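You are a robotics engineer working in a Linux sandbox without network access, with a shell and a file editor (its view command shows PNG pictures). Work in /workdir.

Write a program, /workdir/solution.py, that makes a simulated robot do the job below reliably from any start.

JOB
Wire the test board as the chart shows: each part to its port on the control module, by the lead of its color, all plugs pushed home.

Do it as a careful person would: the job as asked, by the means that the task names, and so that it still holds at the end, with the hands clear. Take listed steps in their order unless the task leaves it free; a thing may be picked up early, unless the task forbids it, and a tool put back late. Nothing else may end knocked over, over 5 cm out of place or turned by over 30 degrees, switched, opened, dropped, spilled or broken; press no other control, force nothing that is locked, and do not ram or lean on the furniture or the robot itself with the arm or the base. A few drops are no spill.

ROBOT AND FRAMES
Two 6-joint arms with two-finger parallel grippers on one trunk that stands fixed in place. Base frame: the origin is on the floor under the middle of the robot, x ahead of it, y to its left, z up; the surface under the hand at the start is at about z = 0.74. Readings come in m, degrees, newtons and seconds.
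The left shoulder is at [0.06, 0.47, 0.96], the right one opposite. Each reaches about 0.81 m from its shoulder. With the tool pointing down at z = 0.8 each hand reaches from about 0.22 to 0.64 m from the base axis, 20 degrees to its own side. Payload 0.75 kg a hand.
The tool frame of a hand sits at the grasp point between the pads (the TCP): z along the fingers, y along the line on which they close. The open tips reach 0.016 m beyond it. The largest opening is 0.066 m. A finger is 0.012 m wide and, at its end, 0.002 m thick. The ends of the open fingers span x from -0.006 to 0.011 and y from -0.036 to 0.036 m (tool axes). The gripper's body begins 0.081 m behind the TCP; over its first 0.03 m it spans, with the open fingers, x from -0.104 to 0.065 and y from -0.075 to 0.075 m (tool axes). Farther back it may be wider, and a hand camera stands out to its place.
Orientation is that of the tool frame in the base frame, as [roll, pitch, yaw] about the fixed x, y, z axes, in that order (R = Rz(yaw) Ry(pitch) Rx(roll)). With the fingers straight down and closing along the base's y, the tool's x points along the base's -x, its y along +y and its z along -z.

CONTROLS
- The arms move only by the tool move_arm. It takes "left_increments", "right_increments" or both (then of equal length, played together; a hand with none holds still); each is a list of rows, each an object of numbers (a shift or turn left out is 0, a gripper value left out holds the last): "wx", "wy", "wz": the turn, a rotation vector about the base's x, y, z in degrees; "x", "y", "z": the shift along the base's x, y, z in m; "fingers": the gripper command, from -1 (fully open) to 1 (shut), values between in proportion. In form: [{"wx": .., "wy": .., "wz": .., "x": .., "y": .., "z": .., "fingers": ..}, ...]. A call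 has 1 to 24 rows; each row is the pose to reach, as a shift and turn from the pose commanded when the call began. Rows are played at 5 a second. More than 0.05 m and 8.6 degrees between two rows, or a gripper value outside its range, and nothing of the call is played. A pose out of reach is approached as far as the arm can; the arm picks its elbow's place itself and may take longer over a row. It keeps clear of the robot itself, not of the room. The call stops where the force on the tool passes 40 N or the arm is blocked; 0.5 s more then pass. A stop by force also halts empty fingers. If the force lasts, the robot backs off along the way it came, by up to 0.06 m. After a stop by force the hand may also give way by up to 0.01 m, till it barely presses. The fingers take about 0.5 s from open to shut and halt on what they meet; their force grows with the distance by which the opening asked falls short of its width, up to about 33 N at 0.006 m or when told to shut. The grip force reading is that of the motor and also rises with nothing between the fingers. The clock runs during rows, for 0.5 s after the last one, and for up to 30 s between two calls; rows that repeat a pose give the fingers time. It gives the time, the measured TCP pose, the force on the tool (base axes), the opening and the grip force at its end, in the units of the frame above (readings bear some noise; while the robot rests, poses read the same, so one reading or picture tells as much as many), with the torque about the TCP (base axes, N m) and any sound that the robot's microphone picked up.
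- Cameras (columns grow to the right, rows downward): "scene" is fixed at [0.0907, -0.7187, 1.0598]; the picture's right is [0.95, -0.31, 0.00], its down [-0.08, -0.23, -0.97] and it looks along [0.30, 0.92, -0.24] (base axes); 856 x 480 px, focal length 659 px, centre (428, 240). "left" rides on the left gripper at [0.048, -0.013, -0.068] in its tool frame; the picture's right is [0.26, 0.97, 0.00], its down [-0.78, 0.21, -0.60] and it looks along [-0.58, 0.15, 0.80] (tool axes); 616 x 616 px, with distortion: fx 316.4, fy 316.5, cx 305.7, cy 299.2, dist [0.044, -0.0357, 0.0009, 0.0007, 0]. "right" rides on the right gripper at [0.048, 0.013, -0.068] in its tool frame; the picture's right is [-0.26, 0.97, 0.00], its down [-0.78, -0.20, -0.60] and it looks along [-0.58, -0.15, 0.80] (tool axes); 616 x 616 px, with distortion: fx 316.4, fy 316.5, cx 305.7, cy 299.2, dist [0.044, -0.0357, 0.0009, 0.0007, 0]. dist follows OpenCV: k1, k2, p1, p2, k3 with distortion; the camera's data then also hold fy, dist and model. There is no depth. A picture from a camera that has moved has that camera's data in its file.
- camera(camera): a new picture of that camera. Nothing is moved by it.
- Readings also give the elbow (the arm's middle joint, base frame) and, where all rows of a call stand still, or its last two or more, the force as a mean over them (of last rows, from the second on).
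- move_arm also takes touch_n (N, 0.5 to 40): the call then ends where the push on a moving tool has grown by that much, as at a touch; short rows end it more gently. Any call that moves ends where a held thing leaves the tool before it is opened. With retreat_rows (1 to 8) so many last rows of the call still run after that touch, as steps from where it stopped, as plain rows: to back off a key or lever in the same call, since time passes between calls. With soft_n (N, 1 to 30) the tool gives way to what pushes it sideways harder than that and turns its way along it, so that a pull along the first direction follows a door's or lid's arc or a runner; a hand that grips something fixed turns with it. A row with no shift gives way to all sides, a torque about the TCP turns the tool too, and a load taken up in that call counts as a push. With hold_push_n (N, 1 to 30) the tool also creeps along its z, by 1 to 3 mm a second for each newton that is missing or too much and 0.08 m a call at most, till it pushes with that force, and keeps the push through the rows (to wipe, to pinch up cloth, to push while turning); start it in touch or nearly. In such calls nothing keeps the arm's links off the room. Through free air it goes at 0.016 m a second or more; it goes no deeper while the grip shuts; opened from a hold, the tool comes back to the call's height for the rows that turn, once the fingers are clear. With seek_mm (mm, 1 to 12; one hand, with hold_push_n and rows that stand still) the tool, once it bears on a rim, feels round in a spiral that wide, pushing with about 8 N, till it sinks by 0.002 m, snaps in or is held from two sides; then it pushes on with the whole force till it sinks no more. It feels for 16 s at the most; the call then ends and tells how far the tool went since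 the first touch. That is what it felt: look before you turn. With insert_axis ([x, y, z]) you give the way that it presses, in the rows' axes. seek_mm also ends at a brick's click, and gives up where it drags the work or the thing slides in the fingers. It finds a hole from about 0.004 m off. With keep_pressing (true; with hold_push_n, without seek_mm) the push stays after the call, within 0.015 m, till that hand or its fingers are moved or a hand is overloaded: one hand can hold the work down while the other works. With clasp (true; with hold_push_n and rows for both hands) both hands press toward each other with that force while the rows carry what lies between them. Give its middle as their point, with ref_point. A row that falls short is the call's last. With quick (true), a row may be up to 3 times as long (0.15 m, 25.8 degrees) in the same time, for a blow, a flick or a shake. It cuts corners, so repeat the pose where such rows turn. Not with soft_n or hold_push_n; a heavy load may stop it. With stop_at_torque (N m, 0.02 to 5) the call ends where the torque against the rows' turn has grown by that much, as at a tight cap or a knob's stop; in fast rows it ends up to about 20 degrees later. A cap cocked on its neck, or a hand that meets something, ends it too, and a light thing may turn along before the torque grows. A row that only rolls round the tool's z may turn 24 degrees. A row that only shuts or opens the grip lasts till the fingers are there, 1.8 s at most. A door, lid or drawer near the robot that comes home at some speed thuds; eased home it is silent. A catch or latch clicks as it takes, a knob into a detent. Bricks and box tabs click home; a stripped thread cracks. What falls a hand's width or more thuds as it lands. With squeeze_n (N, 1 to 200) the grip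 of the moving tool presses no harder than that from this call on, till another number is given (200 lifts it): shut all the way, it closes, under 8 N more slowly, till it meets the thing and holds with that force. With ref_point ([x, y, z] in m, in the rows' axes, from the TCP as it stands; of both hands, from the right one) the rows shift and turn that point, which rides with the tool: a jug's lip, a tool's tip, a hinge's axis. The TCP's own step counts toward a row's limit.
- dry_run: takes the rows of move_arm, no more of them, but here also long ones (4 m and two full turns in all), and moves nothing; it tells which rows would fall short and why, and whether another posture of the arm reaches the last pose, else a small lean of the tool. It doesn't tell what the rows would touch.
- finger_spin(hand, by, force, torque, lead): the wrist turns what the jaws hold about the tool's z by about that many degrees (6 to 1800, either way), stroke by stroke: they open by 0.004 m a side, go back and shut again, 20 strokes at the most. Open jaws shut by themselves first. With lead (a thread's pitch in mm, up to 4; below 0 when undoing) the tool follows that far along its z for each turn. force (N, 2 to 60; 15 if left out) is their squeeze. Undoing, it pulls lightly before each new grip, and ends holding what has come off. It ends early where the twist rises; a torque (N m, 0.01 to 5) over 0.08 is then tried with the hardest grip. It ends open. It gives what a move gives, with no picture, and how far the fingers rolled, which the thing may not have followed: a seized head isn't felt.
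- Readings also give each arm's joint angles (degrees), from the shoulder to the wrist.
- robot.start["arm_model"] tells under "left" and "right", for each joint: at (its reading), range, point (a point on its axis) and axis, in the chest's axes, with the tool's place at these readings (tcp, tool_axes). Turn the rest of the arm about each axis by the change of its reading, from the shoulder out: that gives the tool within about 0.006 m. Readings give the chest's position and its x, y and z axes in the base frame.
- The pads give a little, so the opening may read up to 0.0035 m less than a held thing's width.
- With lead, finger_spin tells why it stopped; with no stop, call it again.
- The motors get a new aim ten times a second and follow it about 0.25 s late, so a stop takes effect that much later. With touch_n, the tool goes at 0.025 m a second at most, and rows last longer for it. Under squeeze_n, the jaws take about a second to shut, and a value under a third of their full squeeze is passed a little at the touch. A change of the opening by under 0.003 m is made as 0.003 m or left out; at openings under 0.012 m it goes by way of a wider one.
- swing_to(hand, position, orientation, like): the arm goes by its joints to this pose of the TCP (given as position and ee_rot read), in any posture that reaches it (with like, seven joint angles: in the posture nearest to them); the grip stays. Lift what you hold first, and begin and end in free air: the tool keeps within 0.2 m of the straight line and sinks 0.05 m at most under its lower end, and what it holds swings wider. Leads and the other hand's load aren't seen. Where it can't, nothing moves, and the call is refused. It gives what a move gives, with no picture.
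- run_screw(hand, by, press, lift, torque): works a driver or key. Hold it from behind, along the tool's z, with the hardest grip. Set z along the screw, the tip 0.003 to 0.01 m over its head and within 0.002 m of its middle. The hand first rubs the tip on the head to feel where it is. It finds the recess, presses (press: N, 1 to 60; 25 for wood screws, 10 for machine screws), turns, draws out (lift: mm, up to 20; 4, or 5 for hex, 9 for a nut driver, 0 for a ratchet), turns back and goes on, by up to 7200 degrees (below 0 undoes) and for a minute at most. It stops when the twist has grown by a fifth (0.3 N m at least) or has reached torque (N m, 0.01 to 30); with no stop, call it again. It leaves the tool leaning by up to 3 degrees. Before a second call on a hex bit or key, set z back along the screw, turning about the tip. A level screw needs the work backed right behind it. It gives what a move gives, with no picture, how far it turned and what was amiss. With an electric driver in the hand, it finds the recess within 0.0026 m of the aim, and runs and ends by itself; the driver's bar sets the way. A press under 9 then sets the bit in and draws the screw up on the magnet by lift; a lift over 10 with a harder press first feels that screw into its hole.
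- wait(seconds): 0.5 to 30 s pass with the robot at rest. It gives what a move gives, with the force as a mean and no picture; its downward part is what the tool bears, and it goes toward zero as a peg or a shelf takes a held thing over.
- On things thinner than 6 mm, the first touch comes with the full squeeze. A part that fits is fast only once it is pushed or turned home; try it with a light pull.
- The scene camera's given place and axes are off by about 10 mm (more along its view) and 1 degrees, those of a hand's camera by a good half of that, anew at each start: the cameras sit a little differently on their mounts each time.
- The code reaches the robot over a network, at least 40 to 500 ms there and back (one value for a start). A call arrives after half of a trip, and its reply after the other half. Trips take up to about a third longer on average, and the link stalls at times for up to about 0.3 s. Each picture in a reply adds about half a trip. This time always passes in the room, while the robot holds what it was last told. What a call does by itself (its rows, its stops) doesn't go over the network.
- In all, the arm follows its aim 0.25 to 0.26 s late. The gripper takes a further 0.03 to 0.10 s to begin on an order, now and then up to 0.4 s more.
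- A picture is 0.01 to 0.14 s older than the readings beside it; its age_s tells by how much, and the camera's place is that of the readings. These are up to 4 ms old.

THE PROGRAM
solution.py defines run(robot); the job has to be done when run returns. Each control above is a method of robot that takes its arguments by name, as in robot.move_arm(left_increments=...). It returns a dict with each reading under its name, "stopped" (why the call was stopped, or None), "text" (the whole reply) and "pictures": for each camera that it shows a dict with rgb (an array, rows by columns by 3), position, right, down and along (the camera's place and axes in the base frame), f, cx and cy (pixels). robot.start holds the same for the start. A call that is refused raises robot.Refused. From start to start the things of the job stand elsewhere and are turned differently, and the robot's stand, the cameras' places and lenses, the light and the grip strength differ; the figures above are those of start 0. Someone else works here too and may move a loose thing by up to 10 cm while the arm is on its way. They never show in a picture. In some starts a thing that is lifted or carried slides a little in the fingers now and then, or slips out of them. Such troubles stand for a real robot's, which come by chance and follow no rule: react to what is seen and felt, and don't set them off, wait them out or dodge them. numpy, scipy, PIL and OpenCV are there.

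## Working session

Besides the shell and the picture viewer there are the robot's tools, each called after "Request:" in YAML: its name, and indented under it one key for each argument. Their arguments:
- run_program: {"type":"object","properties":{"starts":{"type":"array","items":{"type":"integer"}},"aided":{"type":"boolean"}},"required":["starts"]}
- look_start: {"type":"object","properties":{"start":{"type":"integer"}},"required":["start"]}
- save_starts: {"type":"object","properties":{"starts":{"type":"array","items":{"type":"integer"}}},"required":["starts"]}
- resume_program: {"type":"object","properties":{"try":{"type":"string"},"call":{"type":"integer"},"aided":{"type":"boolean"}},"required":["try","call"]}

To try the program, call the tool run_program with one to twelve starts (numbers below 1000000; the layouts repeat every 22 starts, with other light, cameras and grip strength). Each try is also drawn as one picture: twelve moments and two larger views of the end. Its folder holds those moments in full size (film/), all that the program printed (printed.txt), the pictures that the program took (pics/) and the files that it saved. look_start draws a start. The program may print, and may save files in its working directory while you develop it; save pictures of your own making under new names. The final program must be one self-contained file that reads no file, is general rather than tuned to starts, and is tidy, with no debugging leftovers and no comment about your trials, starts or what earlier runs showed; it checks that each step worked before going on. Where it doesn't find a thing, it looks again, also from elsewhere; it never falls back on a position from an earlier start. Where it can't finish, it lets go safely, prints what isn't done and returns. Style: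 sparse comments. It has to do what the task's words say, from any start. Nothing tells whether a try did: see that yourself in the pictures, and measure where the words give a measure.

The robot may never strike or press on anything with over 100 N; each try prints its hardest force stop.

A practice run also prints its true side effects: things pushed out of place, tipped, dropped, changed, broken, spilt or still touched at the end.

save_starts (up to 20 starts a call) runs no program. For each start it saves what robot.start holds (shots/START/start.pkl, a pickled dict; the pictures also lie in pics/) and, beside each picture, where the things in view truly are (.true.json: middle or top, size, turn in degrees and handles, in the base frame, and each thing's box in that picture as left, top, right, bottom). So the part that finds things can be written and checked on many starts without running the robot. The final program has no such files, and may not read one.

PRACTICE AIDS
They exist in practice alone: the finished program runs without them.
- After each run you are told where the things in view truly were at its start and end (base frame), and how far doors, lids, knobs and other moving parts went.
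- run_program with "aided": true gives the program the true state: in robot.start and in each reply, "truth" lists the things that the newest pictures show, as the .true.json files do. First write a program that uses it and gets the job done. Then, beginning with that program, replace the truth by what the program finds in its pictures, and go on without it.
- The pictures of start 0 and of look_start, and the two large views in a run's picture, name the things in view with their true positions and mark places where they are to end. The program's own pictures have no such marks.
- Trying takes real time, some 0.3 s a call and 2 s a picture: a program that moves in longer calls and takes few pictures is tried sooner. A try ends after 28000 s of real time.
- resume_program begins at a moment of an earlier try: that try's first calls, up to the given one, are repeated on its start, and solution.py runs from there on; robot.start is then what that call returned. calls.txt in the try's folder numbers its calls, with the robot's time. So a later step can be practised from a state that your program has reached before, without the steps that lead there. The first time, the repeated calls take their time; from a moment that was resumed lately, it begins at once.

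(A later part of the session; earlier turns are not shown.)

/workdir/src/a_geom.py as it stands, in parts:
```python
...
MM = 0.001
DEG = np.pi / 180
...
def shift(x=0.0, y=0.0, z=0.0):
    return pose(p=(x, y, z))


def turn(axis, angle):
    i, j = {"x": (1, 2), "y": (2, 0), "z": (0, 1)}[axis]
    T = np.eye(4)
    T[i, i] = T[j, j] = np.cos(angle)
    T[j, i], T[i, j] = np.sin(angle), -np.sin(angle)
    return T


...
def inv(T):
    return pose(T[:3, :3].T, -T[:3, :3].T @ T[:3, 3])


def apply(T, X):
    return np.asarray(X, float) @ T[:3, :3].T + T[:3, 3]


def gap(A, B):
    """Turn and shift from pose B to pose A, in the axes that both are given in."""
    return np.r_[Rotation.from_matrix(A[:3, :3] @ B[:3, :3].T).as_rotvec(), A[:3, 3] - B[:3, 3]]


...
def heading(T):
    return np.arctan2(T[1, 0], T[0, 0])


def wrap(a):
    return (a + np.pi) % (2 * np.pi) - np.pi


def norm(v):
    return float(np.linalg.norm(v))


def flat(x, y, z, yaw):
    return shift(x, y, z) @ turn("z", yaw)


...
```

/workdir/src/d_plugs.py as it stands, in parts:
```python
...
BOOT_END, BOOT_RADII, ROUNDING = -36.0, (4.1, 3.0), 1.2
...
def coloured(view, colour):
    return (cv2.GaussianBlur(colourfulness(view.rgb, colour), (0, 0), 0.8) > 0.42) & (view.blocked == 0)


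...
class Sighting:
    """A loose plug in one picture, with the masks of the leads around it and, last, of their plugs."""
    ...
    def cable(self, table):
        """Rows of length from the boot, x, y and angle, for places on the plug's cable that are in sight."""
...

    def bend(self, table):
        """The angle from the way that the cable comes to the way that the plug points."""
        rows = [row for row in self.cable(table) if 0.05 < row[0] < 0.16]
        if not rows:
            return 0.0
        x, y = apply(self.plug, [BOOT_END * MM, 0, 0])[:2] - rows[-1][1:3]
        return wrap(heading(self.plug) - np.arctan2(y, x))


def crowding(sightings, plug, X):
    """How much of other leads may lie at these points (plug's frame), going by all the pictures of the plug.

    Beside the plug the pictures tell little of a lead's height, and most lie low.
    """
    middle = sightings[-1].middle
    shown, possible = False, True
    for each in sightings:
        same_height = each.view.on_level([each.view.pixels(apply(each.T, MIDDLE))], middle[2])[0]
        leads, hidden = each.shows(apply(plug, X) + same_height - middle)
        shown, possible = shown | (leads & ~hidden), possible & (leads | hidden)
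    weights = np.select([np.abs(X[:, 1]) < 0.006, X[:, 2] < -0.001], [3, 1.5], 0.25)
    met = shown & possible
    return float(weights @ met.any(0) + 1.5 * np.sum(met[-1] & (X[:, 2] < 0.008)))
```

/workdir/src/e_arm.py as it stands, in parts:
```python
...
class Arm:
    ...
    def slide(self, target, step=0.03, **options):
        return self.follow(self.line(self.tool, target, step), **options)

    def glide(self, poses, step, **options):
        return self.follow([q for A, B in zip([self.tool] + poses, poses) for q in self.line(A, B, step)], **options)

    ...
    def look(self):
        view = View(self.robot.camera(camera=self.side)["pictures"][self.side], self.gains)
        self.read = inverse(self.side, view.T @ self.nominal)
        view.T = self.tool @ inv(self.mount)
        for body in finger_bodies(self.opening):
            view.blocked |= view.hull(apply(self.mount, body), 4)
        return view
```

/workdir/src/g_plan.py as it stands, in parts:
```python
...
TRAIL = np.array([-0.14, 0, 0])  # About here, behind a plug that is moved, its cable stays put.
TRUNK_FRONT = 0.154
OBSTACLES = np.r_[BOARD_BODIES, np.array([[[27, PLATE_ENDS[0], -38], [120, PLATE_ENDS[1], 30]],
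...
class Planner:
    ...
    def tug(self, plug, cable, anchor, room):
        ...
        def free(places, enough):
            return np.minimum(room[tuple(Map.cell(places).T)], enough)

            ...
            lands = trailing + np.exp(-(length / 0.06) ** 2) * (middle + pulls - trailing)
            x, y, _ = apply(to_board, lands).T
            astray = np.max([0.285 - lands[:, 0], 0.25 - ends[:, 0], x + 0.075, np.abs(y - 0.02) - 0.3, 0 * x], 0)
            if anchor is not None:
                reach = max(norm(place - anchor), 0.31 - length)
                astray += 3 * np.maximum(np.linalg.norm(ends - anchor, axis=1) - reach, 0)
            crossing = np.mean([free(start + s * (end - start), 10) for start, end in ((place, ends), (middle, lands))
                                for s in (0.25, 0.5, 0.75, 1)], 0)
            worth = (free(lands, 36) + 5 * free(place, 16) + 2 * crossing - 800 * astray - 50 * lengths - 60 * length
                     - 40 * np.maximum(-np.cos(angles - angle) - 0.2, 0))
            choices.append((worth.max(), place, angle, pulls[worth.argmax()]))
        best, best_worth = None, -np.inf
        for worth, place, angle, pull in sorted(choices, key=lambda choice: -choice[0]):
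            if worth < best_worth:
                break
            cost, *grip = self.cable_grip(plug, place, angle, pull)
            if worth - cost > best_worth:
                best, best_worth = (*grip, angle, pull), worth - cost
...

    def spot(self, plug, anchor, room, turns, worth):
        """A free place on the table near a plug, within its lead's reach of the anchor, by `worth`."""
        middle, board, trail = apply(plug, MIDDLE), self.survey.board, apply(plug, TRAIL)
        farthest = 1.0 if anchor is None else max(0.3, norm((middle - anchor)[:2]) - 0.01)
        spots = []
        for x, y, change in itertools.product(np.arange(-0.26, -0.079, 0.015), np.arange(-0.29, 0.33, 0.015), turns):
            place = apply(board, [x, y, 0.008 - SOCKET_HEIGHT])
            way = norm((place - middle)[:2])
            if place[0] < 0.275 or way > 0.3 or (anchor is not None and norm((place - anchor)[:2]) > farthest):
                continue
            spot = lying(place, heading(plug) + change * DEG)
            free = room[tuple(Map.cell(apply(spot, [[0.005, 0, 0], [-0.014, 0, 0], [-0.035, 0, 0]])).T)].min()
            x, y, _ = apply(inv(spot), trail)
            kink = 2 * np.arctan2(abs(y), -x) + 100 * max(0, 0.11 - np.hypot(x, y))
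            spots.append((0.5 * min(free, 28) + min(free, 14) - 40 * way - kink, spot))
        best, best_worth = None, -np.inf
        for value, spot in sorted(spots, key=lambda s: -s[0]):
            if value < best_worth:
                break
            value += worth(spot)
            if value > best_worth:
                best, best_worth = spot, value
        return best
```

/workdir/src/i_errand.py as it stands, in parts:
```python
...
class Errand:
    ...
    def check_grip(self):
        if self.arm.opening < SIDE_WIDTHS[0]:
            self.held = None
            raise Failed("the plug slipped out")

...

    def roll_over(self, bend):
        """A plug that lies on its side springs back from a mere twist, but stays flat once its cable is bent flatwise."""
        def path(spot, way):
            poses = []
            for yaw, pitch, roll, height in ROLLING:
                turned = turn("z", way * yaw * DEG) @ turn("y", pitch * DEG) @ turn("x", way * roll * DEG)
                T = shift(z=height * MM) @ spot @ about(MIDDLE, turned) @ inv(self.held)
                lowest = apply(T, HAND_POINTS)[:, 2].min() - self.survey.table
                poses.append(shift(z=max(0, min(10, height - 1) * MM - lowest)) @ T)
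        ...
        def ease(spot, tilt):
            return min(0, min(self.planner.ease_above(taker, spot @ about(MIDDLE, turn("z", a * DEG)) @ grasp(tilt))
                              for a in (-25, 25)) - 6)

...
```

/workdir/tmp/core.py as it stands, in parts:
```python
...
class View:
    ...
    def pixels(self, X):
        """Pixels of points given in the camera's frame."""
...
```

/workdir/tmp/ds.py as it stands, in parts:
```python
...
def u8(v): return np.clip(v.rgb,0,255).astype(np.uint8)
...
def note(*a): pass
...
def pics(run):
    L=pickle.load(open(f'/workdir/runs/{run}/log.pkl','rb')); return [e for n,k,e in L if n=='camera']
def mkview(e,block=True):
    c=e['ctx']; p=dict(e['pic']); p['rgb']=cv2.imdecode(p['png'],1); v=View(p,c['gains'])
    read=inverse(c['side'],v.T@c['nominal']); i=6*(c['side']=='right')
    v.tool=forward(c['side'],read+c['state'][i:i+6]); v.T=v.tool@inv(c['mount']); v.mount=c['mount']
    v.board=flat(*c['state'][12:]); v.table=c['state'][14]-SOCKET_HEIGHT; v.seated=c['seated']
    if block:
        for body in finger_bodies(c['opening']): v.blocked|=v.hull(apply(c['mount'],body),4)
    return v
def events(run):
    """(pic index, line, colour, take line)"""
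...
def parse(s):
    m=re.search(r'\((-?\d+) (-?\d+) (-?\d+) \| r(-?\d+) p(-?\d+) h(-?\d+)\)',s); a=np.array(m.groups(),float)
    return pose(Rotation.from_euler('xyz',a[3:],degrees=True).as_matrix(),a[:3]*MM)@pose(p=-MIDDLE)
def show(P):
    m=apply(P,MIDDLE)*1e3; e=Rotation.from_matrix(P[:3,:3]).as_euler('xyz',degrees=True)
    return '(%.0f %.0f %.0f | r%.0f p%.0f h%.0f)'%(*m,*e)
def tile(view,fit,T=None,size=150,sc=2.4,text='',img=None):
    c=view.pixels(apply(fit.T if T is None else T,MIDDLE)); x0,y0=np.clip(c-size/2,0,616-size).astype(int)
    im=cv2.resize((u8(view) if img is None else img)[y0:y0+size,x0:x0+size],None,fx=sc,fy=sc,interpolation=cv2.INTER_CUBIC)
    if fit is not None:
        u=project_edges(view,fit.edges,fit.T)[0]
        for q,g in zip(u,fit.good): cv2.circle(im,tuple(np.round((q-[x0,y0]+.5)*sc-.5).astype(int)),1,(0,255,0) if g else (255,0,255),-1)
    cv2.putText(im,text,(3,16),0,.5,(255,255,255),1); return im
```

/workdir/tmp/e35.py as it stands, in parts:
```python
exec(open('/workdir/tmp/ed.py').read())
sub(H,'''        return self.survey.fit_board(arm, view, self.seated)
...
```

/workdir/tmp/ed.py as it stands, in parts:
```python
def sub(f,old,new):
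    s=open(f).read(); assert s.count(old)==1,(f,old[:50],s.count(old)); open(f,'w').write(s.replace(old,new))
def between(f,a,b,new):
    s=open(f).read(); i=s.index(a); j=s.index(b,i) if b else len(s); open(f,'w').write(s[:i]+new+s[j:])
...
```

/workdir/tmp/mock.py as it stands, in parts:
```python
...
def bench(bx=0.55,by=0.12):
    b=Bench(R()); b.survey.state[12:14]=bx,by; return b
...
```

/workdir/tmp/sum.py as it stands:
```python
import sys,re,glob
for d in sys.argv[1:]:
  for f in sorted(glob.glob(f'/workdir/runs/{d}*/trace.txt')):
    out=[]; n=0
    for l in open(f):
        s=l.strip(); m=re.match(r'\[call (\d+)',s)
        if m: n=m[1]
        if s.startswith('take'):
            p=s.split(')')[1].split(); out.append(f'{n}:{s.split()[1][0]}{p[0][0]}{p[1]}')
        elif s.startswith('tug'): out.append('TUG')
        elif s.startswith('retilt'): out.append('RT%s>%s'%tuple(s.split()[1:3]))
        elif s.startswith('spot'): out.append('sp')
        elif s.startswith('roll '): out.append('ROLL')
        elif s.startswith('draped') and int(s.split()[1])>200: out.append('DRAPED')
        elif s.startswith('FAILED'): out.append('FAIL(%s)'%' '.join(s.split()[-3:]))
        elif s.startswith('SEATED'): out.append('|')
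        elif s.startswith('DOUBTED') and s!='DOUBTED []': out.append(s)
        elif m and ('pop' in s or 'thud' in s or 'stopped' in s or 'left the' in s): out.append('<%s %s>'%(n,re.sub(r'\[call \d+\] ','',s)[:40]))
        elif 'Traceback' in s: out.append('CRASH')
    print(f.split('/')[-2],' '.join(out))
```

```bash
cd /workdir; python3 tmp/sum.py 026 | cut -c1-900; python3 tmp/sum.py 022 | cut -c1-700; cat tmp/ds.py | head -60; cat tmp/hooks.py
```

```text
026_start66 46:gr10 <66 stopped in row 10 (right hand): the arm > <67 stopped in row 7 (right hand): the force> <68 stopped in row 8 (right hand): the force> FAIL(not go home) sp 77:gr40 | 103:gl20 sp RT16>20 | 137:bl20 | 173:bl20 FAIL(not get down) 185:bl40 | 212:wr20 | 238:wl20 | 263:rl20 | 289:rl20 | 315:yN{} TUG <320 stopped in row 1 (right hand): the force> FAIL(the right thing) 325:yr0 sp RT0>40 | 359:yN{} TUG 369:yl35 |
026_start67 46:gr-10 sp RT-11>25 | 81:gl20 | 106:bl20 | 132:bl20 | 158:wr-20 FAIL(the right thing) 170:wl40 sp 188:wr15 | 216:wl30 | 241:rl20 | 265:rl20 | 291:yr-10 sp RT-11>40 <322 heard: snap | stopped in row 9 (right ha> | 329:yl15 sp RT16>40 DRAPED |
026_start68 46:gr15 | 72:gl20 | 97:bl20 | 123:bl35 | 150:wr20 | 178:wl30 | 203:rl20 | 228:rl20 | 254:yr-5 sp RT-6>20 | 290:yN{} TUG 300:yr35 |
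026_start71 46:gr25 | 72:gl20 | 97:bl20 | 125:bl20 TUG 139:bl20 | 165:wr20 | 191:wl20 | 216:rl20 | 243:rl20 | 269:yN{} TUG 281:yl40 | 309:yN{} TUG 319:yl20 |
026_start75 42:gr-10 sp RT-11>30 | 78:gl20 TUG 92:gl20 | 117:bl20 | 142:bl20 TUG 155:bl20 | 181:wr-15 sp RT-15>20 | 220:wl20 | 245:rl20 <252 stopped in row 4 (left hand): the held t> FAIL(plug slipped out) 256:rl10 <263 stopped in row 4 (left hand): the held t> FAIL(plug slipped out) 267:rl15 TUG 277:rl15 | 302:rl20 | 328:yl40 | 354:yl20 |
026_start76 46:gr20 | 72:gl20 | 98:bl20 | 125:br20 TUG 137:br20 sp 152:bl25 TUG 166:bl35 | 203:wr20 | 230:wr40 | 257:rl-15 | 283:rl40 | 311:yr20 | 337:yl10 sp 352:yr20 |
026_start80 48:gr0 sp RT0>40 | 85:gl20 | 110:bl20 | 134:bl20 FAIL(not get down) 144:bl40 | 170:wr-5 sp RT-7>25 187:wr25 | 213:wl20 | 238:rl20 | 265:rl20 | 292:yl40 | 325:yl35 |
026_start81 46:gr20 | 72:gl25 FAIL(the right thing) 83:gl20 sp 98:gl35 sp 113:gl20 sp 170:gl40 sp 186:gl40 sp 244:gl40 sp 259:gl35 sp 317:gl40 sp 333:gl35 sp 390:bl20 sp 405:bl20 sp 420:bl20 sp 476:bl20 sp 491:bl20 | 526:bl30 TUG 539:bl35 sp 555:bl20 sp 570:bl20 sp 628:bl20 sp 643:bl20 | 678:wr-5 DRAPED sp RT-17>20 695:wr20 | 722:wl20 DRAPED sp 741:wl15 sp 756:wl20 sp RT20>40 sp 782:wl40 sp 799:wl40 <848 stopped in row 9 (left hand): the arm wa> <849 heard: snap | stopped in row 8 (left han> | 855:rl20 sp 870:rl20 sp 885:rl20 DRAPED DRAPED DRAPED sp 949:rl20 sp 964:rl20 sp 1021:rl20 sp 1036:rl20 sp 1092:rl20 sp 1107:rl20 sp 1163:rl20 sp 1179:rl40 DRAPED DRAPED sp 1201:rl40 <1207 stopped in row 1 (left hand): the force > FAIL(the right thing) 1212:rl30 sp 1227:rl30 <1259 stopped in row 10 (left hand): the arm w> <1260 stopped in row 9 (left hand): the arm wa> <1261 stopped in row 9 (left 
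026_start82 40:gr-15 sp RT-15>30 | 76:gl20 FAIL(not get down) 86:gl40 | 112:bl20 | 138:bl20 | 166:wl25 sp 184:wl25 sp 202:wl25 sp 220:wr-20 sp RT-21>20 | 255:wl20 TUG 268:wl20 | 293:rl20 | 318:rl20 | 343:yN{} TUG <348 stopped in row 1 (left hand): the force > FAIL(the right thing) 353:yN{} TUG 363:yl40 | 390:yl25 |
026_start84 40:gr15 | 67:gl20 | 106:bl20 | 132:br10 sp <142 stopped in row 8 (right hand): the arm w> FAIL(caught on something) sp 150:bl40 TUG 167:br-20 sp 182:bl20 | 209:wr20 | 236:wl20 sp RT19>40 | 271:rl20 | 296:rl35 | 322:yr0 FAIL(the right thing) 333:yr-20 TUG 348:yr-20 sp RT-19>35 | 386:yl20 sp 402:yr20 sp RT21>40 <436 stopped in row 7 (right hand): the force> FAIL(not go home) sp 445:yr40 |
026_start86 50:gr-20 sp RT-24>20 68:gr15 | 96:gl20 | 121:bl20 | 146:br15 sp 161:bl20 | 187:wr20 | 213:wl20 sp RT19>40 | 248:rl20 | 274:rl40 | 308:yr35 | 334:yl20 sp 350:yr20 sp RT20>40 <380 stopped in row 8 (right hand): the arm w> <381 heard: snap | stopped in row 8 (right ha> |
026_start87 46:gr0 sp RT0>35 | 82:gl20 | 107:bl20 | 132:bl20 | 176:wr10 | 202:wl-5 TUG 215:wl20 | 240:rl40 sp RT39>20 | 274:rl20 | 299:yN{} TUG 309:yl40 | 335:yl20 |
022_start24 46:gr15 | 72:gl20 | 97:bl20 | 123:bl35 | 150:wr20 | 176:wl30 sp RT30>40 | 211:rl20 | 236:rl20 | 262:yr-20 sp RT-21>20 | 296:yN{} TUG 306:yl10 sp 322:yr30 |
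022_start27 46:gr25 | 72:gl20 | 97:bl20 | 122:bl20 TUG 134:bl20 | 160:wr20 <203 stopped in row 10 (right hand): the arm > <204 heard: snap | stopped in row 9 (right ha> | 211:wl20 | 237:rl20 | 263:rl20 | 289:yN{} TUG FAIL(not get down) 301:yN{} TUG 311:yl20 |
022_start36 46:gr0 sp RT0>40 | 96:gl20 | 122:bl20 | 148:bl20 | 174:wr0 sp RT-1>25 FAIL(the right thing) 194:wr15 | 220:wl20 | 245:rl20 | 274:rl20 sp RT6>20 <293 stopped in row 6 (left hand): the held t> FAIL(the right thing) 300:rl5 sp ROLL 317:rl5 sp ROLL 334:rl40 FAIL(had been seen) 342:rl15 TUG 354:rl-10 sp ROLL
022_start37 40:gr20 | 66:gl20 | 91:bl20 | 116:br20 sp 131:bl20 | 159:wr10 | 187:wl20 sp RT19>40 sp RT30>40 sp RT40>40 | 239:rl20 | 265:rl40 | 294:yr30 | 321:yl20 sp 337:yr20 sp RT20>40 <367 stopped in row 8 (right hand): the arm w> <368 heard: snap | stopped in row 8 (right ha> |
022_start38 40:gr-15 sp RT-15>30 | 76:gl20 sp RT16>20 | 110:bl20 | 135:bl20 | 161:wl25 sp 178:wl20 sp 195:wr0 | 221:wl20 sp RT1>20 | 256:rl20 | 281:rl20 | 306:yN{} TUG FAIL(not get down) 315:yN{} TUG FAIL(not get down) 324:yN{} TUG 334:yl40 | 363:yl20 |
022_start42 50:gr-20 sp RT-20>20 | 85:gl20 | 110:bl20 | 136:br15 sp 151:bl20 | 178:wr20 | 204:wl20 sp RT18>40 sp RT27>40 sp RT41>40 FAIL(the right thing) 243:wl-10 sp RT-10>40 | 277:rl20 | 302:rl35 | 328:yr35 | 354:yl20 sp 370:yr20 sp RT21>40 |
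022_start45 42:gr-5 sp RT-7>25 | 77:gl20 sp RT36>20 | 111:bl20 | 137:bl20 | 165:wr-20 sp RT-21>20 FAIL(the right thing) 186:wr15 | 213:wl30 | 237:rl20 | 263:rl20 | 288:yr-5 sp RT-7>40 | 325:yl15 sp RT14>40 |
022_start51 46:gr10 sp RT10>40 | 105:gl20 | 131:bl20 | 177:bl20 | 220:wr20 | 245:wl20 | 270:rl20 | 295:rl15 | 320:yl40 | 345:yl35 |
022_start53 44:gr-10 sp RT-10>30 | 88:gl20 | 113:bl20 sp RT8>20 | 149:bl20 sp RT12>20 | 182:wr-5 sp RT-5>20 | 221:wl20 | 246:rl10 | 271:rl20 | 297:yl40 | 323:yl20 |
022_start54 46:gr20 | 72:gl20 | 97:bl20 | 123:br20 TUG 136:br20 sp 152:bl35 TUG 167:bl35 | 194:wr20 | 220:wr40 | 246:rr35 sp 263:rl20 | 290:rl40 | 318:yr20 | 345:yl10 sp 361:yr20 |
022_start62 40:gr15 | 66:gl20 | 91:bl20 | 117:br10 sp 133:bl15 | 159:wr20 | 196:wl20 FAIL(had been seen) 202:wl-10 TUG 215:wl-10 sp RT-11>40 sp RT33>40 sp RT57>40 | 269:rl20 | 294:rl35 | 320:yr25 FAIL(the right thing) 331:yr25 | 358:yl20 DRAPED DRAPED DRAPED <373 stopped in row 6 (left hand): the arm wa> sp <374 stopped in row 8 (left hand): the arm wa> FAIL(caught on something) sp <375 stopped in row 8 (left hand): the arm wa> 379:yl-10 sp 394:yr40 |
022_start65 40:gr0 sp RT0>35 sp RT66>35 <59 stopped in row 4 (right hand): the force> FAIL(the right thing) 69:gr35 | 95:gl20 | 121:bl20 | 146:bl20 | 173:wr10 | 199:wN{} TUG 209:wl20 | 234:rN{} TUG 244:rl10 | 272:rl15 | 297:yl40 | 323:yl20 |
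exec(''.join(l for f in 'a_geom b_edges c_models d_plugs'.split() for l in open(f'/workdir/src/{f}.py')))
import re,pickle
def u8(v): return np.clip(v.rgb,0,255).astype(np.uint8)
U=np.array([57.3,57.3,57.3,1e3,1e3,1e3])
def note(*a): pass
class FakeArm: pass
def pics(run):
    L=pickle.load(open(f'/workdir/runs/{run}/log.pkl','rb')); return [e for n,k,e in L if n=='camera']
def mkview(e,block=True):
    c=e['ctx']; p=dict(e['pic']); p['rgb']=cv2.imdecode(p['png'],1); v=View(p,c['gains'])
    read=inverse(c['side'],v.T@c['nominal']); i=6*(c['side']=='right')
    v.tool=forward(c['side'],read+c['state'][i:i+6]); v.T=v.tool@inv(c['mount']); v.mount=c['mount']
    v.board=flat(*c['state'][12:]); v.table=c['state'][14]-SOCKET_HEIGHT; v.seated=c['seated']
    if block:
        for body in finger_bodies(c['opening']): v.blocked|=v.hull(apply(c['mount'],body),4)
    return v
def events(run):
    """(pic index, line, colour, take line)"""
    out=[]; pic=None; take=None
    for l in open(f'/workdir/runs/{run}/trace.txt'):
        m=re.match(r'\s+\[call (\d+) pic (\d+)',l)
        if m: pic=int(m[2]); continue
        if l.startswith(' take'): take=l.strip()
        out.append((pic,l.strip(),take))
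    return out
def parse(s):
    m=re.search(r'\((-?\d+) (-?\d+) (-?\d+) \| r(-?\d+) p(-?\d+) h(-?\d+)\)',s); a=np.array(m.groups(),float)
    return pose(Rotation.from_euler('xyz',a[3:],degrees=True).as_matrix(),a[:3]*MM)@pose(p=-MIDDLE)
def show(P):
    m=apply(P,MIDDLE)*1e3; e=Rotation.from_matrix(P[:3,:3]).as_euler('xyz',degrees=True)
    return '(%.0f %.0f %.0f | r%.0f p%.0f h%.0f)'%(*m,*e)
def tile(view,fit,T=None,size=150,sc=2.4,text='',img=None):
    c=view.pixels(apply(fit.T if T is None else T,MIDDLE)); x0,y0=np.clip(c-size/2,0,616-size).astype(int)
    im=cv2.resize((u8(view) if img is None else img)[y0:y0+size,x0:x0+size],None,fx=sc,fy=sc,interpolation=cv2.INTER_CUBIC)
    if fit is not None:
        u=project_edges(view,fit.edges,fit.T)[0]
        for q,g in zip(u,fit.good): cv2.circle(im,tuple(np.round((q-[x0,y0]+.5)*sc-.5).astype(int)),1,(0,255,0) if g else (255,0,255),-1)
    cv2.putText(im,text,(3,16),0,.5,(255,255,255),1); return im

# ---- development hooks
import pickle as _pk, traceback as _tb
np.set_printoptions(suppress=True,precision=1,linewidth=200,floatmode='maxprec')
LOG=[]; U=np.array([57.3,57.3,57.3,1e3,1e3,1e3]); _JOB=[]; _OUT=[]
def note(*a): _OUT.append(' '.join(map(str,a)))
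def show(P):
    m=apply(P,MIDDLE)*1e3; e=Rotation.from_matrix(P[:3,:3]).as_euler('xyz',degrees=True)
    return '(%.0f %.0f %.0f | r%.0f p%.0f h%.0f)'%(*m,*e)
class Spy:
    def __init__(s,robot): s.r=robot; s.start=robot.start; s.Refused=robot.Refused; s.n=0; s.np=0
    def __getattr__(s,name):
        def call(**kw):
            r=getattr(s.r,name)(**kw); s.n+=1
            e={k:v for k,v in r.items() if k!='pictures'}
            if name=='camera':
                p=dict(r['pictures'][kw['camera']]); p['png']=cv2.imencode('.jpg',p.pop('rgb'),[1,97,cv2.IMWRITE_JPEG_SAMPLING_FACTOR,cv2.IMWRITE_JPEG_SAMPLING_FACTOR_444])[1]; e['pic']=p
                if _JOB and kw['camera']!='scene':
                    j=_JOB[0]; a=j.arms[kw['camera']]
                    e['ctx']=dict(state=j.survey.state.copy(),mount=a.mount,gains=a.gains,opening=a.opening,seated=dict(j.seated),nominal=a.nominal,side=a.side,caller=[f.name for f in _tb.extract_stack()[-6:-1]])
                note(f'      [call {s.n} pic {s.np} {kw["camera"]}]'); s.np+=1
            else:
                extra=[l for l in r['text'].split('\n') if l.startswith(('heard','stopped')) or 'reach' in l or 'since' in l or 'left the' in l]
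                if extra: note(f'      [call {s.n}]',' | '.join(x[:150] for x in extra))
            LOG.append((name,kw,e)); return r
        return call
_init=Bench.__init__
def _new(s,robot): _init(s,robot); _JOB[:]=[s]
Bench.__init__=_new
STATES={}
def checkpoint(b):
    import zlib
    STATES[len(LOG)]=zlib.compress(_pk.dumps(dict(state=b.survey.state.tolist(),cov=b.survey.cov.tolist(),seated=dict(b.seated),parked=set(b.parked),last_seen={c:[P.tolist() for P in v] for c,v in b.last_seen.items()},clutter={c:np.packbits(m).tobytes() for c,m in b.clutter.items()},arms={s:{k:np.array(getattr(a,k)).tolist() for k in ('mount','gains','nominal','slack','dead_band')} for s,a in b.arms.items()})))
    note('  checkpoint',len(LOG))
_run=run
def run(robot):
    spy=Spy(robot)
    try: _run(spy)
    except Exception: note(_tb.format_exc()); print(_tb.format_exc())
    finally:
        _pk.dump(LOG,open('log.pkl','wb')); _pk.dump(STATES,open('states.pkl','wb')); open('trace.txt','w').write('\n'.join(_OUT)+'\n')
        print(' ; '.join(l for l in _OUT if l.startswith('FAILED'))[:600])
```

```bash
cd /workdir && cat > tmp/tg2.py <<'E'
import glob,re,sys
for run in sorted(sum((glob.glob(f'runs/{r}_start*') for r in sys.argv[1:]),[])):
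    if run.endswith(('026_start81','028_start94')): continue
    L=[l.strip() for l in open(run+'/trace.txt')]
    for i,l in enumerate(L):
        if l.startswith('tug'):
            nxt=next((m for m in L[i+1:] if m.startswith('take')),'')
            a=re.search(r'(\w+) \((-?\d+) (-?\d+) .*h(-?\d+)\) (\w+) (\[.*?\]).* (\[.*\])',l); b=re.search(r'(\w+) \((-?\d+) (-?\d+) .*h(-?\d+)\) (\w+) (\S+)',nxt)
            print(run[5:].replace('_start','/'),a[1][0],a[2],a[3],'h',a[4],a[6].replace(' ',''),a[7].replace(' ',''),'->',b and ' '.join(b.groups()[1:]))
E
python3 tmp/tg2.py 022 026 028
```

```text
022/24 y 221 194 h 110 [256.115.733.] [84.3-70.70.] -> 281 154 73 left 10
022/27 b 404 -20 h -76 [391.35.737.] [10.459.10.] -> 412 37 -69 left 20
022/27 y 212 -108 h -91 [214.-57.738.] [80.0.0.] -> 225 295 88 None {}
022/27 y 225 295 h 88 [224.249.738.] [80.0.0.] -> 283 289 115 left 20
022/36 r 370 194 h -180 [392.170.736.] [6.9-39.40.] -> 374 213 150 left -10
022/38 y 210 18 h -93 [213.53.737.] [80.0.0.] -> 210 17 -93 None {}
022/38 y 210 17 h -93 [213.82.737.] [110.0.0.] -> 210 17 -93 None {}
022/38 y 210 17 h -93 [212.105.737.] [103.437.60.] -> 345 55 -71 left 40
022/54 b 388 -146 h -79 [380.-106.733.] [30.625.70.] -> 424 -121 -66 right 20
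022/54 b 342 -73 h -85 [339.-37.733.] [60.0.0.] -> 406 -85 -56 left 35
022/62 w 386 132 h 91 [393.58.733.] [-13.9-78.80.] -> 367 58 81 left -10
022/65 w 269 210 h 119 [289.171.737.] [46.-38.60.] -> 316 191 92 left 20
022/65 r 238 280 h 105 [248.247.736.] [37.613.70.] -> 270 292 121 left 10
026/66 y 207 -171 h -89 [206.-118.736.] [103.437.60.] -> 246 -155 -49 right 0
026/66 y 201 213 h 102 [225.139.736.] [110.0.0.] -> 243 219 107 left 35
026/68 y 221 194 h 110 [241.142.734.] [84.3-70.70.] -> 290 143 67 right 35
026/71 b 401 -15 h -73 [385.57.737.] [30.52.0.] -> 422 30 -66 left 20
026/71 y 213 -107 h -91 [215.-61.737.] [80.0.0.] -> 263 -99 -122 left 40
026/71 y 223 286 h 115 [249.233.738.] [80.0.0.] -> 280 294 109 left 20
026/75 g 404 257 h 67 [360.135.736.] [84.3-70.70.] -> 437 198 42 left 20
026/75 b 379 -12 h -80 [363.117.737.] [84.370.70.] -> 408 30 -73 left 20
026/75 r 288 306 h 80 [283.271.738.] [19.1-108.30.] -> 308 198 74 left 15
026/76 b 388 -148 h -79 [379.-105.733.] [30.625.70.] -> 419 -123 -68 right 20
026/76 b 343 -73 h -86 [340.-37.733.] [60.0.0.] -> 409 -80 -51 left 35
026/82 w 301 221 h 96 [317.142.736.] [56.4-20.50.] -> 338 201 94 left 20
026/82 y 209 19 h -93 [212.55.736.] [80.0.0.] -> 190 24 -120 None {}
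026/82 y 190 24 h -120 [217.75.736.] [110.0.0.] -> 277 22 -133 left 40
026/84 b 424 -82 h -74 [414.-48.733.] [46.38.60.] -> 398 -83 -113 right -20
026/84 y 403 -45 h -86 [397.29.735.] [-46.38.60.] -> 367 -9 -79 right -20
026/87 w 272 212 h 119 [293.171.735.] [46.-38.60.] -> 318 191 91 left 20
026/87 y 255 37 h -94 [259.73.736.] [40.0.0.] -> 297 33 -94 left 40
028/101 r 212 183 h 99 [219.148.735.] [75.227.40.] -> 264 201 128 None {}
028/101 r 264 201 h 128 [286.174.735.] [37.613.70.] -> 306 220 121 left 10
028/105 g 471 -25 h -86 [465.34.731.] [6.939.40.] -> 492 20 -71 left 30
028/105 b 427 -57 h -75 [412.23.733.] [40.69.30.] -> 458 11 -59 left 25
028/107 b 339 -65 h -127 [419.7.733.] [60.0.0.] -> 380 -53 -136 left 15
028/107 b 380 -53 h -136 [444.-14.733.] [80.0.0.] -> 478 -106 -72 right -5
028/91 y 232 -219 h -91 [233.-181.735.] [60.0.0.] -> 274 -218 -113 right 10
028/91 y 240 160 h 109 [253.122.734.] [55.-95.30.] -> 300 76 66 right 20
028/92 b 350 -101 h -79 [342.-65.734.] [61.351.40.] -> 409 -50 -57 left 25
028/92 y 230 -82 h -93 [232.-44.735.] [60.0.0.] -> 271 -78 -117 left 20
028/99 b 371 -32 h -88 [369.15.734.] [37.613.70.] -> 413 -20 -68 left 20
028/99 y 247 -156 h -87 [245.-109.735.] [60.0.0.] -> 332 -146 -55 right 40
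028/99 y 225 224 h 95 [229.182.735.] [75.227.40.] -> 275 251 109 left 30
```

```bash
cd /workdir && cat tmp/ed.py tmp/build.sh tmp/mkstate.py; cat src/a_geom.py | sed -n 1,117p | grep -n "def \|^[A-Z]"; cat tmp/mock.py | head -70; cat tmp/m1.py | head -30
```

```text
def sub(f,old,new):
    s=open(f).read(); assert s.count(old)==1,(f,old[:50],s.count(old)); open(f,'w').write(s.replace(old,new))
def between(f,a,b,new):
    s=open(f).read(); i=s.index(a); j=s.index(b,i) if b else len(s); open(f,'w').write(s[:i]+new+s[j:])
A,B,C,D,E,F,G,H,I,J=['/workdir/src/'+n+'.py' for n in 'a_geom b_edges c_models d_plugs e_arm f_room g_plan h_bench i_errand j_job'.split()]
#!/bin/bash
# usage: build.sh [extra.py]  (dev build)   |   build.sh final
cd /workdir
if [ "$1" = final ]; then cat src/[a-y]_*.py | grep -v '#D$' > solution.py; else cat src/[a-y]_*.py "$@" tmp/hooks.py > solution.py; fi
python3 -m py_compile solution.py
# mkstate.py RUN:CALL ... -> tmp/state.py with restore(robot) from the last checkpoint up to that call
import sys,pickle,base64
out={}
for a in sys.argv[1:]:
    run,call=a.split(':')
    S=pickle.load(open(f'/workdir/runs/{run}/states.pkl','rb')); k=max(c for c in S if c<=int(call))
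    L=pickle.load(open(f'/workdir/runs/{run}/log.pkl','rb')); e=[e for n,kw,e in L[:k] if 'left_position' in e][-1]
    print(run,'checkpoint',k,e['t']); out[tuple(e['left_position']+e['right_position'])]=base64.b64encode(S[k])
open('/workdir/tmp/state.py','w').write('_S=%r\n'%out+'''
def restore(robot):
    import zlib,base64
    here=np.r_[robot.start['left_position'],robot.start['right_position']]
    S=_pk.loads(zlib.decompress(base64.b64decode(_S[min(_S,key=lambda k:norm(here-k))])))
    robot.start=dict(robot.start,pictures={s:dict(rgb=np.zeros((4,4,3)),f=1,cx=0,cy=0,right=[1,0,0],down=[0,1,0],along=[0,0,1],position=[0,0,0]) for s in ('left','right')})
    b=Bench(robot); b.survey.state=np.array(S['state']); b.survey.cov=np.array(S['cov']); b.seated=S['seated']; b.parked=S['parked']
    b.last_seen={c:[np.array(P) for P in v] for c,v in S['last_seen'].items()}
    b.clutter={c:np.unpackbits(np.frombuffer(m,np.uint8)).reshape(Map.SIZE)>0 for c,m in S['clutter'].items()}
    for i,(s,a) in enumerate(b.arms.items()):
        for k,v in S['arms'][s].items(): setattr(a,k,np.array(v))
        a.offsets=b.survey.state[6*i:6*i+6]
    return b
def run(robot):
    bench=restore(robot); work(bench)
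    for arm in bench.arms.values(): bench.park(arm)
    print(bench.seated)
''')
10:MM = 0.001
11:DEG = np.pi / 180
12:TABLE = 0.74
17:def pose(R=np.eye(3), p=(0, 0, 0)):
23:def shift(x=0.0, y=0.0, z=0.0):
27:def turn(axis, angle):
35:def twist(v):
39:def untwist(T):
43:def inv(T):
47:def apply(T, X):
51:def gap(A, B):
56:def moved(T, v):
60:def heading(T):
64:def wrap(a):
68:def norm(v):
72:def flat(x, y, z, yaw):
76:def tilted(tilt):
81:def stance(x, y, z, yaw, tilt):
85:def about(point, T):
91:SHOULDER = {"left": np.array([0.06, 0.47, 0.96]), "right": np.array([0.06, -0.47, 0.96])}
92:UPPER, FORE, HAND = 0.3059, 0.3, 0.2
95:def forward(side, q):
101:def inverse(side, T):
114:def jacobian(side, q):
import sys,pickle,time; sys.path.insert(0,'/workdir')
import numpy as np, solution as S
from solution import *
class R:
    start=pickle.load(open('/workdir/shots/0/start.pkl','rb')); Refused=Exception
def bench(bx=0.55,by=0.12):
    b=Bench(R()); b.survey.state[12:14]=bx,by; return b
def holding(b,side,x,y,h,tilt=15,colour='yellow',name='port 5'):
    e=Errand(b,colour,name); e.arm=b.arms[side]; P=lying([x,y,0.748],h*DEG); g=grasp(tilt,None,4)
    e.arm.read=inverse(side,P@g); e.held=inv(g); return e
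from mock import *
for bx in (0.5,0.55):
    for side,x,y,h,bend in (('left',.3,.1,-90,0),('left',.4,.3,90,0),('left',.33,.15,20,120),('right',.35,-.1,-90,0),('right',.4,-.05,90,0),('left',.3,.2,170,0),('left',.4,.2,0,0),('left',.36,.2,60,-60),('right',.36,-.1,-60,60)):
        b=bench(bx); e=holding(b,side,x,y,h); e.carry=lambda p:None; e.arm.glide=lambda *a:True; e.let_go=lambda *a:None
        t=time.time(); S._OUT.clear()
        try: e.roll_over(bend*DEG)
        except Failed as w: S._OUT.append(str(w)+" "*15)
        print(bx,side,x,y,h,bend,'|',' '.join(S._OUT)[:-15],round(time.time()-t,1))
b=bench(.55); P=lying([.492,-.097,.748],121*DEG)
t=time.time(); r=b.planner.tug(P,[(l,.505+l*.1,-.115-l,-1.4) for l in np.arange(.015,.1,.005)],None,b.room('yellow')); print(r and (r[0].side,apply(r[1],FINGER_END),r[2:]),time.time()-t)
t=time.time(); r=b.planner.tug(P,[(l,.53,-.115-l,-1.4) for l in np.arange(.015,.1,.005)],None,b.room('yellow')); print(r and (r[0].side,apply(r[1],FINGER_END),r[2:]),time.time()-t)
print(b.planner.tug(P,[],None,b.room('yellow')))
```

```bash
cd /workdir && cat > tmp/e36.py <<'E'
exec(open('/workdir/tmp/ed.py').read())
between(D,'    def bend(self, table):','\n\ndef crowding','''    def bend(self, table, anchor=None):
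        """How far the plug is turned from the line that runs to it from the anchor, or else from its cable."""
        places = [row[1:3] for row in self.cable(table) if row[0] < 0.16] + ([] if anchor is None else [anchor[:2]])
        x, y = (apply(self.plug, [BOOT_END * MM, 0, 0])[:2] - np.reshape(places, (-1, 2))).T
        return heading(self.plug) - np.unwrap(np.r_[heading(self.plug), np.arctan2(y, x)])[-1]
''')
sub(G,'''TRUNK_FRONT = 0.154''','''CABLE_LENGTH = 0.356
TRUNK_FRONT = 0.154''')
sub(G,'''            worth = (free(lands, 36)''','''            backward = np.maximum((ends - trailing)[:, 0] / norm(middle - place) - 0.2, 0) * min(1, length / 0.08) ** 2
            worth = (free(lands, 36)''')
sub(G,'''                     - 40 * np.maximum(-np.cos(angles - angle) - 0.2, 0))''','''                     - 40 * np.maximum(-np.cos(angles - angle) - 0.2, 0) - 40 * backward)''')
sub(G,'''    def spot(self, plug, anchor, room, turns, worth):''','''    def stretch(self, arm, plug, held, anchor, bend):
        """The cost and the hand's poses for turning a plug out of its cable's bend and drawing the lead taut."""
        x, y, _ = apply(plug, [BOOT_END * MM, 0, 0]) - anchor
        start = np.array([np.hypot(x, y), np.arctan2(y, x), bend])

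        def path(length, angle, kink):
            end = np.array([max(start[0], length - 0.03), start[1] + wrap(angle - start[1]), kink])
            return [flat(*anchor[:2], self.survey.table + 0.055, a) @ shift(r) @ turn("z", b) @ shift(-BOOT_END * MM) @ inv(held)
                    for r, a, b in [*np.linspace(start, end, 7), (length, *end[1:])]]

        options = []
        for short, angle, kink in itertools.product((0, 0.04, 0.09), np.arange(0, 360, 5) * DEG, np.arange(-100, 101, 20) * DEG):
            boot = apply(flat(*anchor, angle), [CABLE_LENGTH - short, 0, 0])
            x, y, _ = apply(inv(self.survey.board), boot)
            if boot[0] > 0.25 and x < -0.09 and abs(y - 0.02) < 0.3:
                options.append((200 * short + 6 * abs(kink) + 25 * abs(x + 0.18), CABLE_LENGTH - short, angle, kink))
        for cost, *end in sorted(options):
            if self.ease(arm, path(*end)[-1]) > 1 and self.ease(arm, *path(*end)) > 0:
                return cost, path(*end)
        return 40, []

    def spot(self, plug, anchor, room, turns, worth):''')
sub(I,'''    def roll_over(self, bend):''','''    def straighten(self, sighting):
        """Draw the kinks out of a lead whose other end is home. Tells whether the arm got far enough for it."""
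        anchor = self.bench.anchor(self.colour)
        cost, poses = self.planner.stretch(self.arm, self.rest, self.held, anchor, sighting.bend(self.survey.table, anchor))
        note("  straighten", round(cost, 1), "bend", round(sighting.bend(self.survey.table, anchor) / DEG), poses and show(poses[-1] @ self.held))  #D
        if poses:
            self.arm.glide(poses[:-1], 0.02, touch_n=None) or self.arm.slide(poses[-1], 0.003, touch_n=8)
            note("  taut", round(norm(apply(self.plug, [BOOT_END * MM, 0, 0]) - anchor) / MM, 1), gap(self.arm.tool, poses[-1])[3:] / MM, self.arm.reply[self.arm.side + "_ft_force"], self.arm.reply["stopped"])  #D
            self.arm.look()  #D
            self.check_grip()
        return cost < 8

    def roll_over(self, bend):''')
sub(I,'self.arm.glide(poses[:-1], 0.02, touch_n=None) or self.arm.slide(poses[-1], 0.003, touch_n=8)','''if not self.arm.glide(poses[:-1], 0.02):
                self.arm.slide(poses[-1], 0.003, touch_n=8)''')
E
python3 tmp/e36.py && tmp/build.sh && cat > tmp/b1.py <<'E'
exec(open('/workdir/tmp/ds.py').read())
run='028_start94'; P=pics(run); T=[]
for pic,l,take in events(run):
    if l.startswith('take white') and 'port 4' in l and pic>58:
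        v=mkview(P[pic]); plug=parse(l)
        masks={c:coloured(v,c) for c in 'green blue white red yellow'.split()}
        s=Sighting(v,inv(v.T)@plug,masks,'white'); anchor=apply(v.board,[-.036,-.275,0])
        b=[round(s.bend(v.table,a)/DEG) for a in (None,anchor)]
        im=u8(v).copy()
        for r in s.cable(v.table):
            if r[0]<.16: cv2.circle(im,tuple(np.round(v.pixels(apply(inv(v.T),[r[1],r[2],v.table+.005]))).astype(int)),1,(255,0,255),-1)
        T.append(tile(v,None,s.T,200,1.25,f'{pic} {b}',im))
T=T[:42]; T+=[0*T[0]]*(-len(T)%7)
cv2.imwrite('/workdir/tmp/v.png',np.vstack([np.hstack(T[i:i+7]) for i in range(0,len(T),7)])[...,::-1])
E
python3 tmp/b1.py
```

```text
(no output)
```

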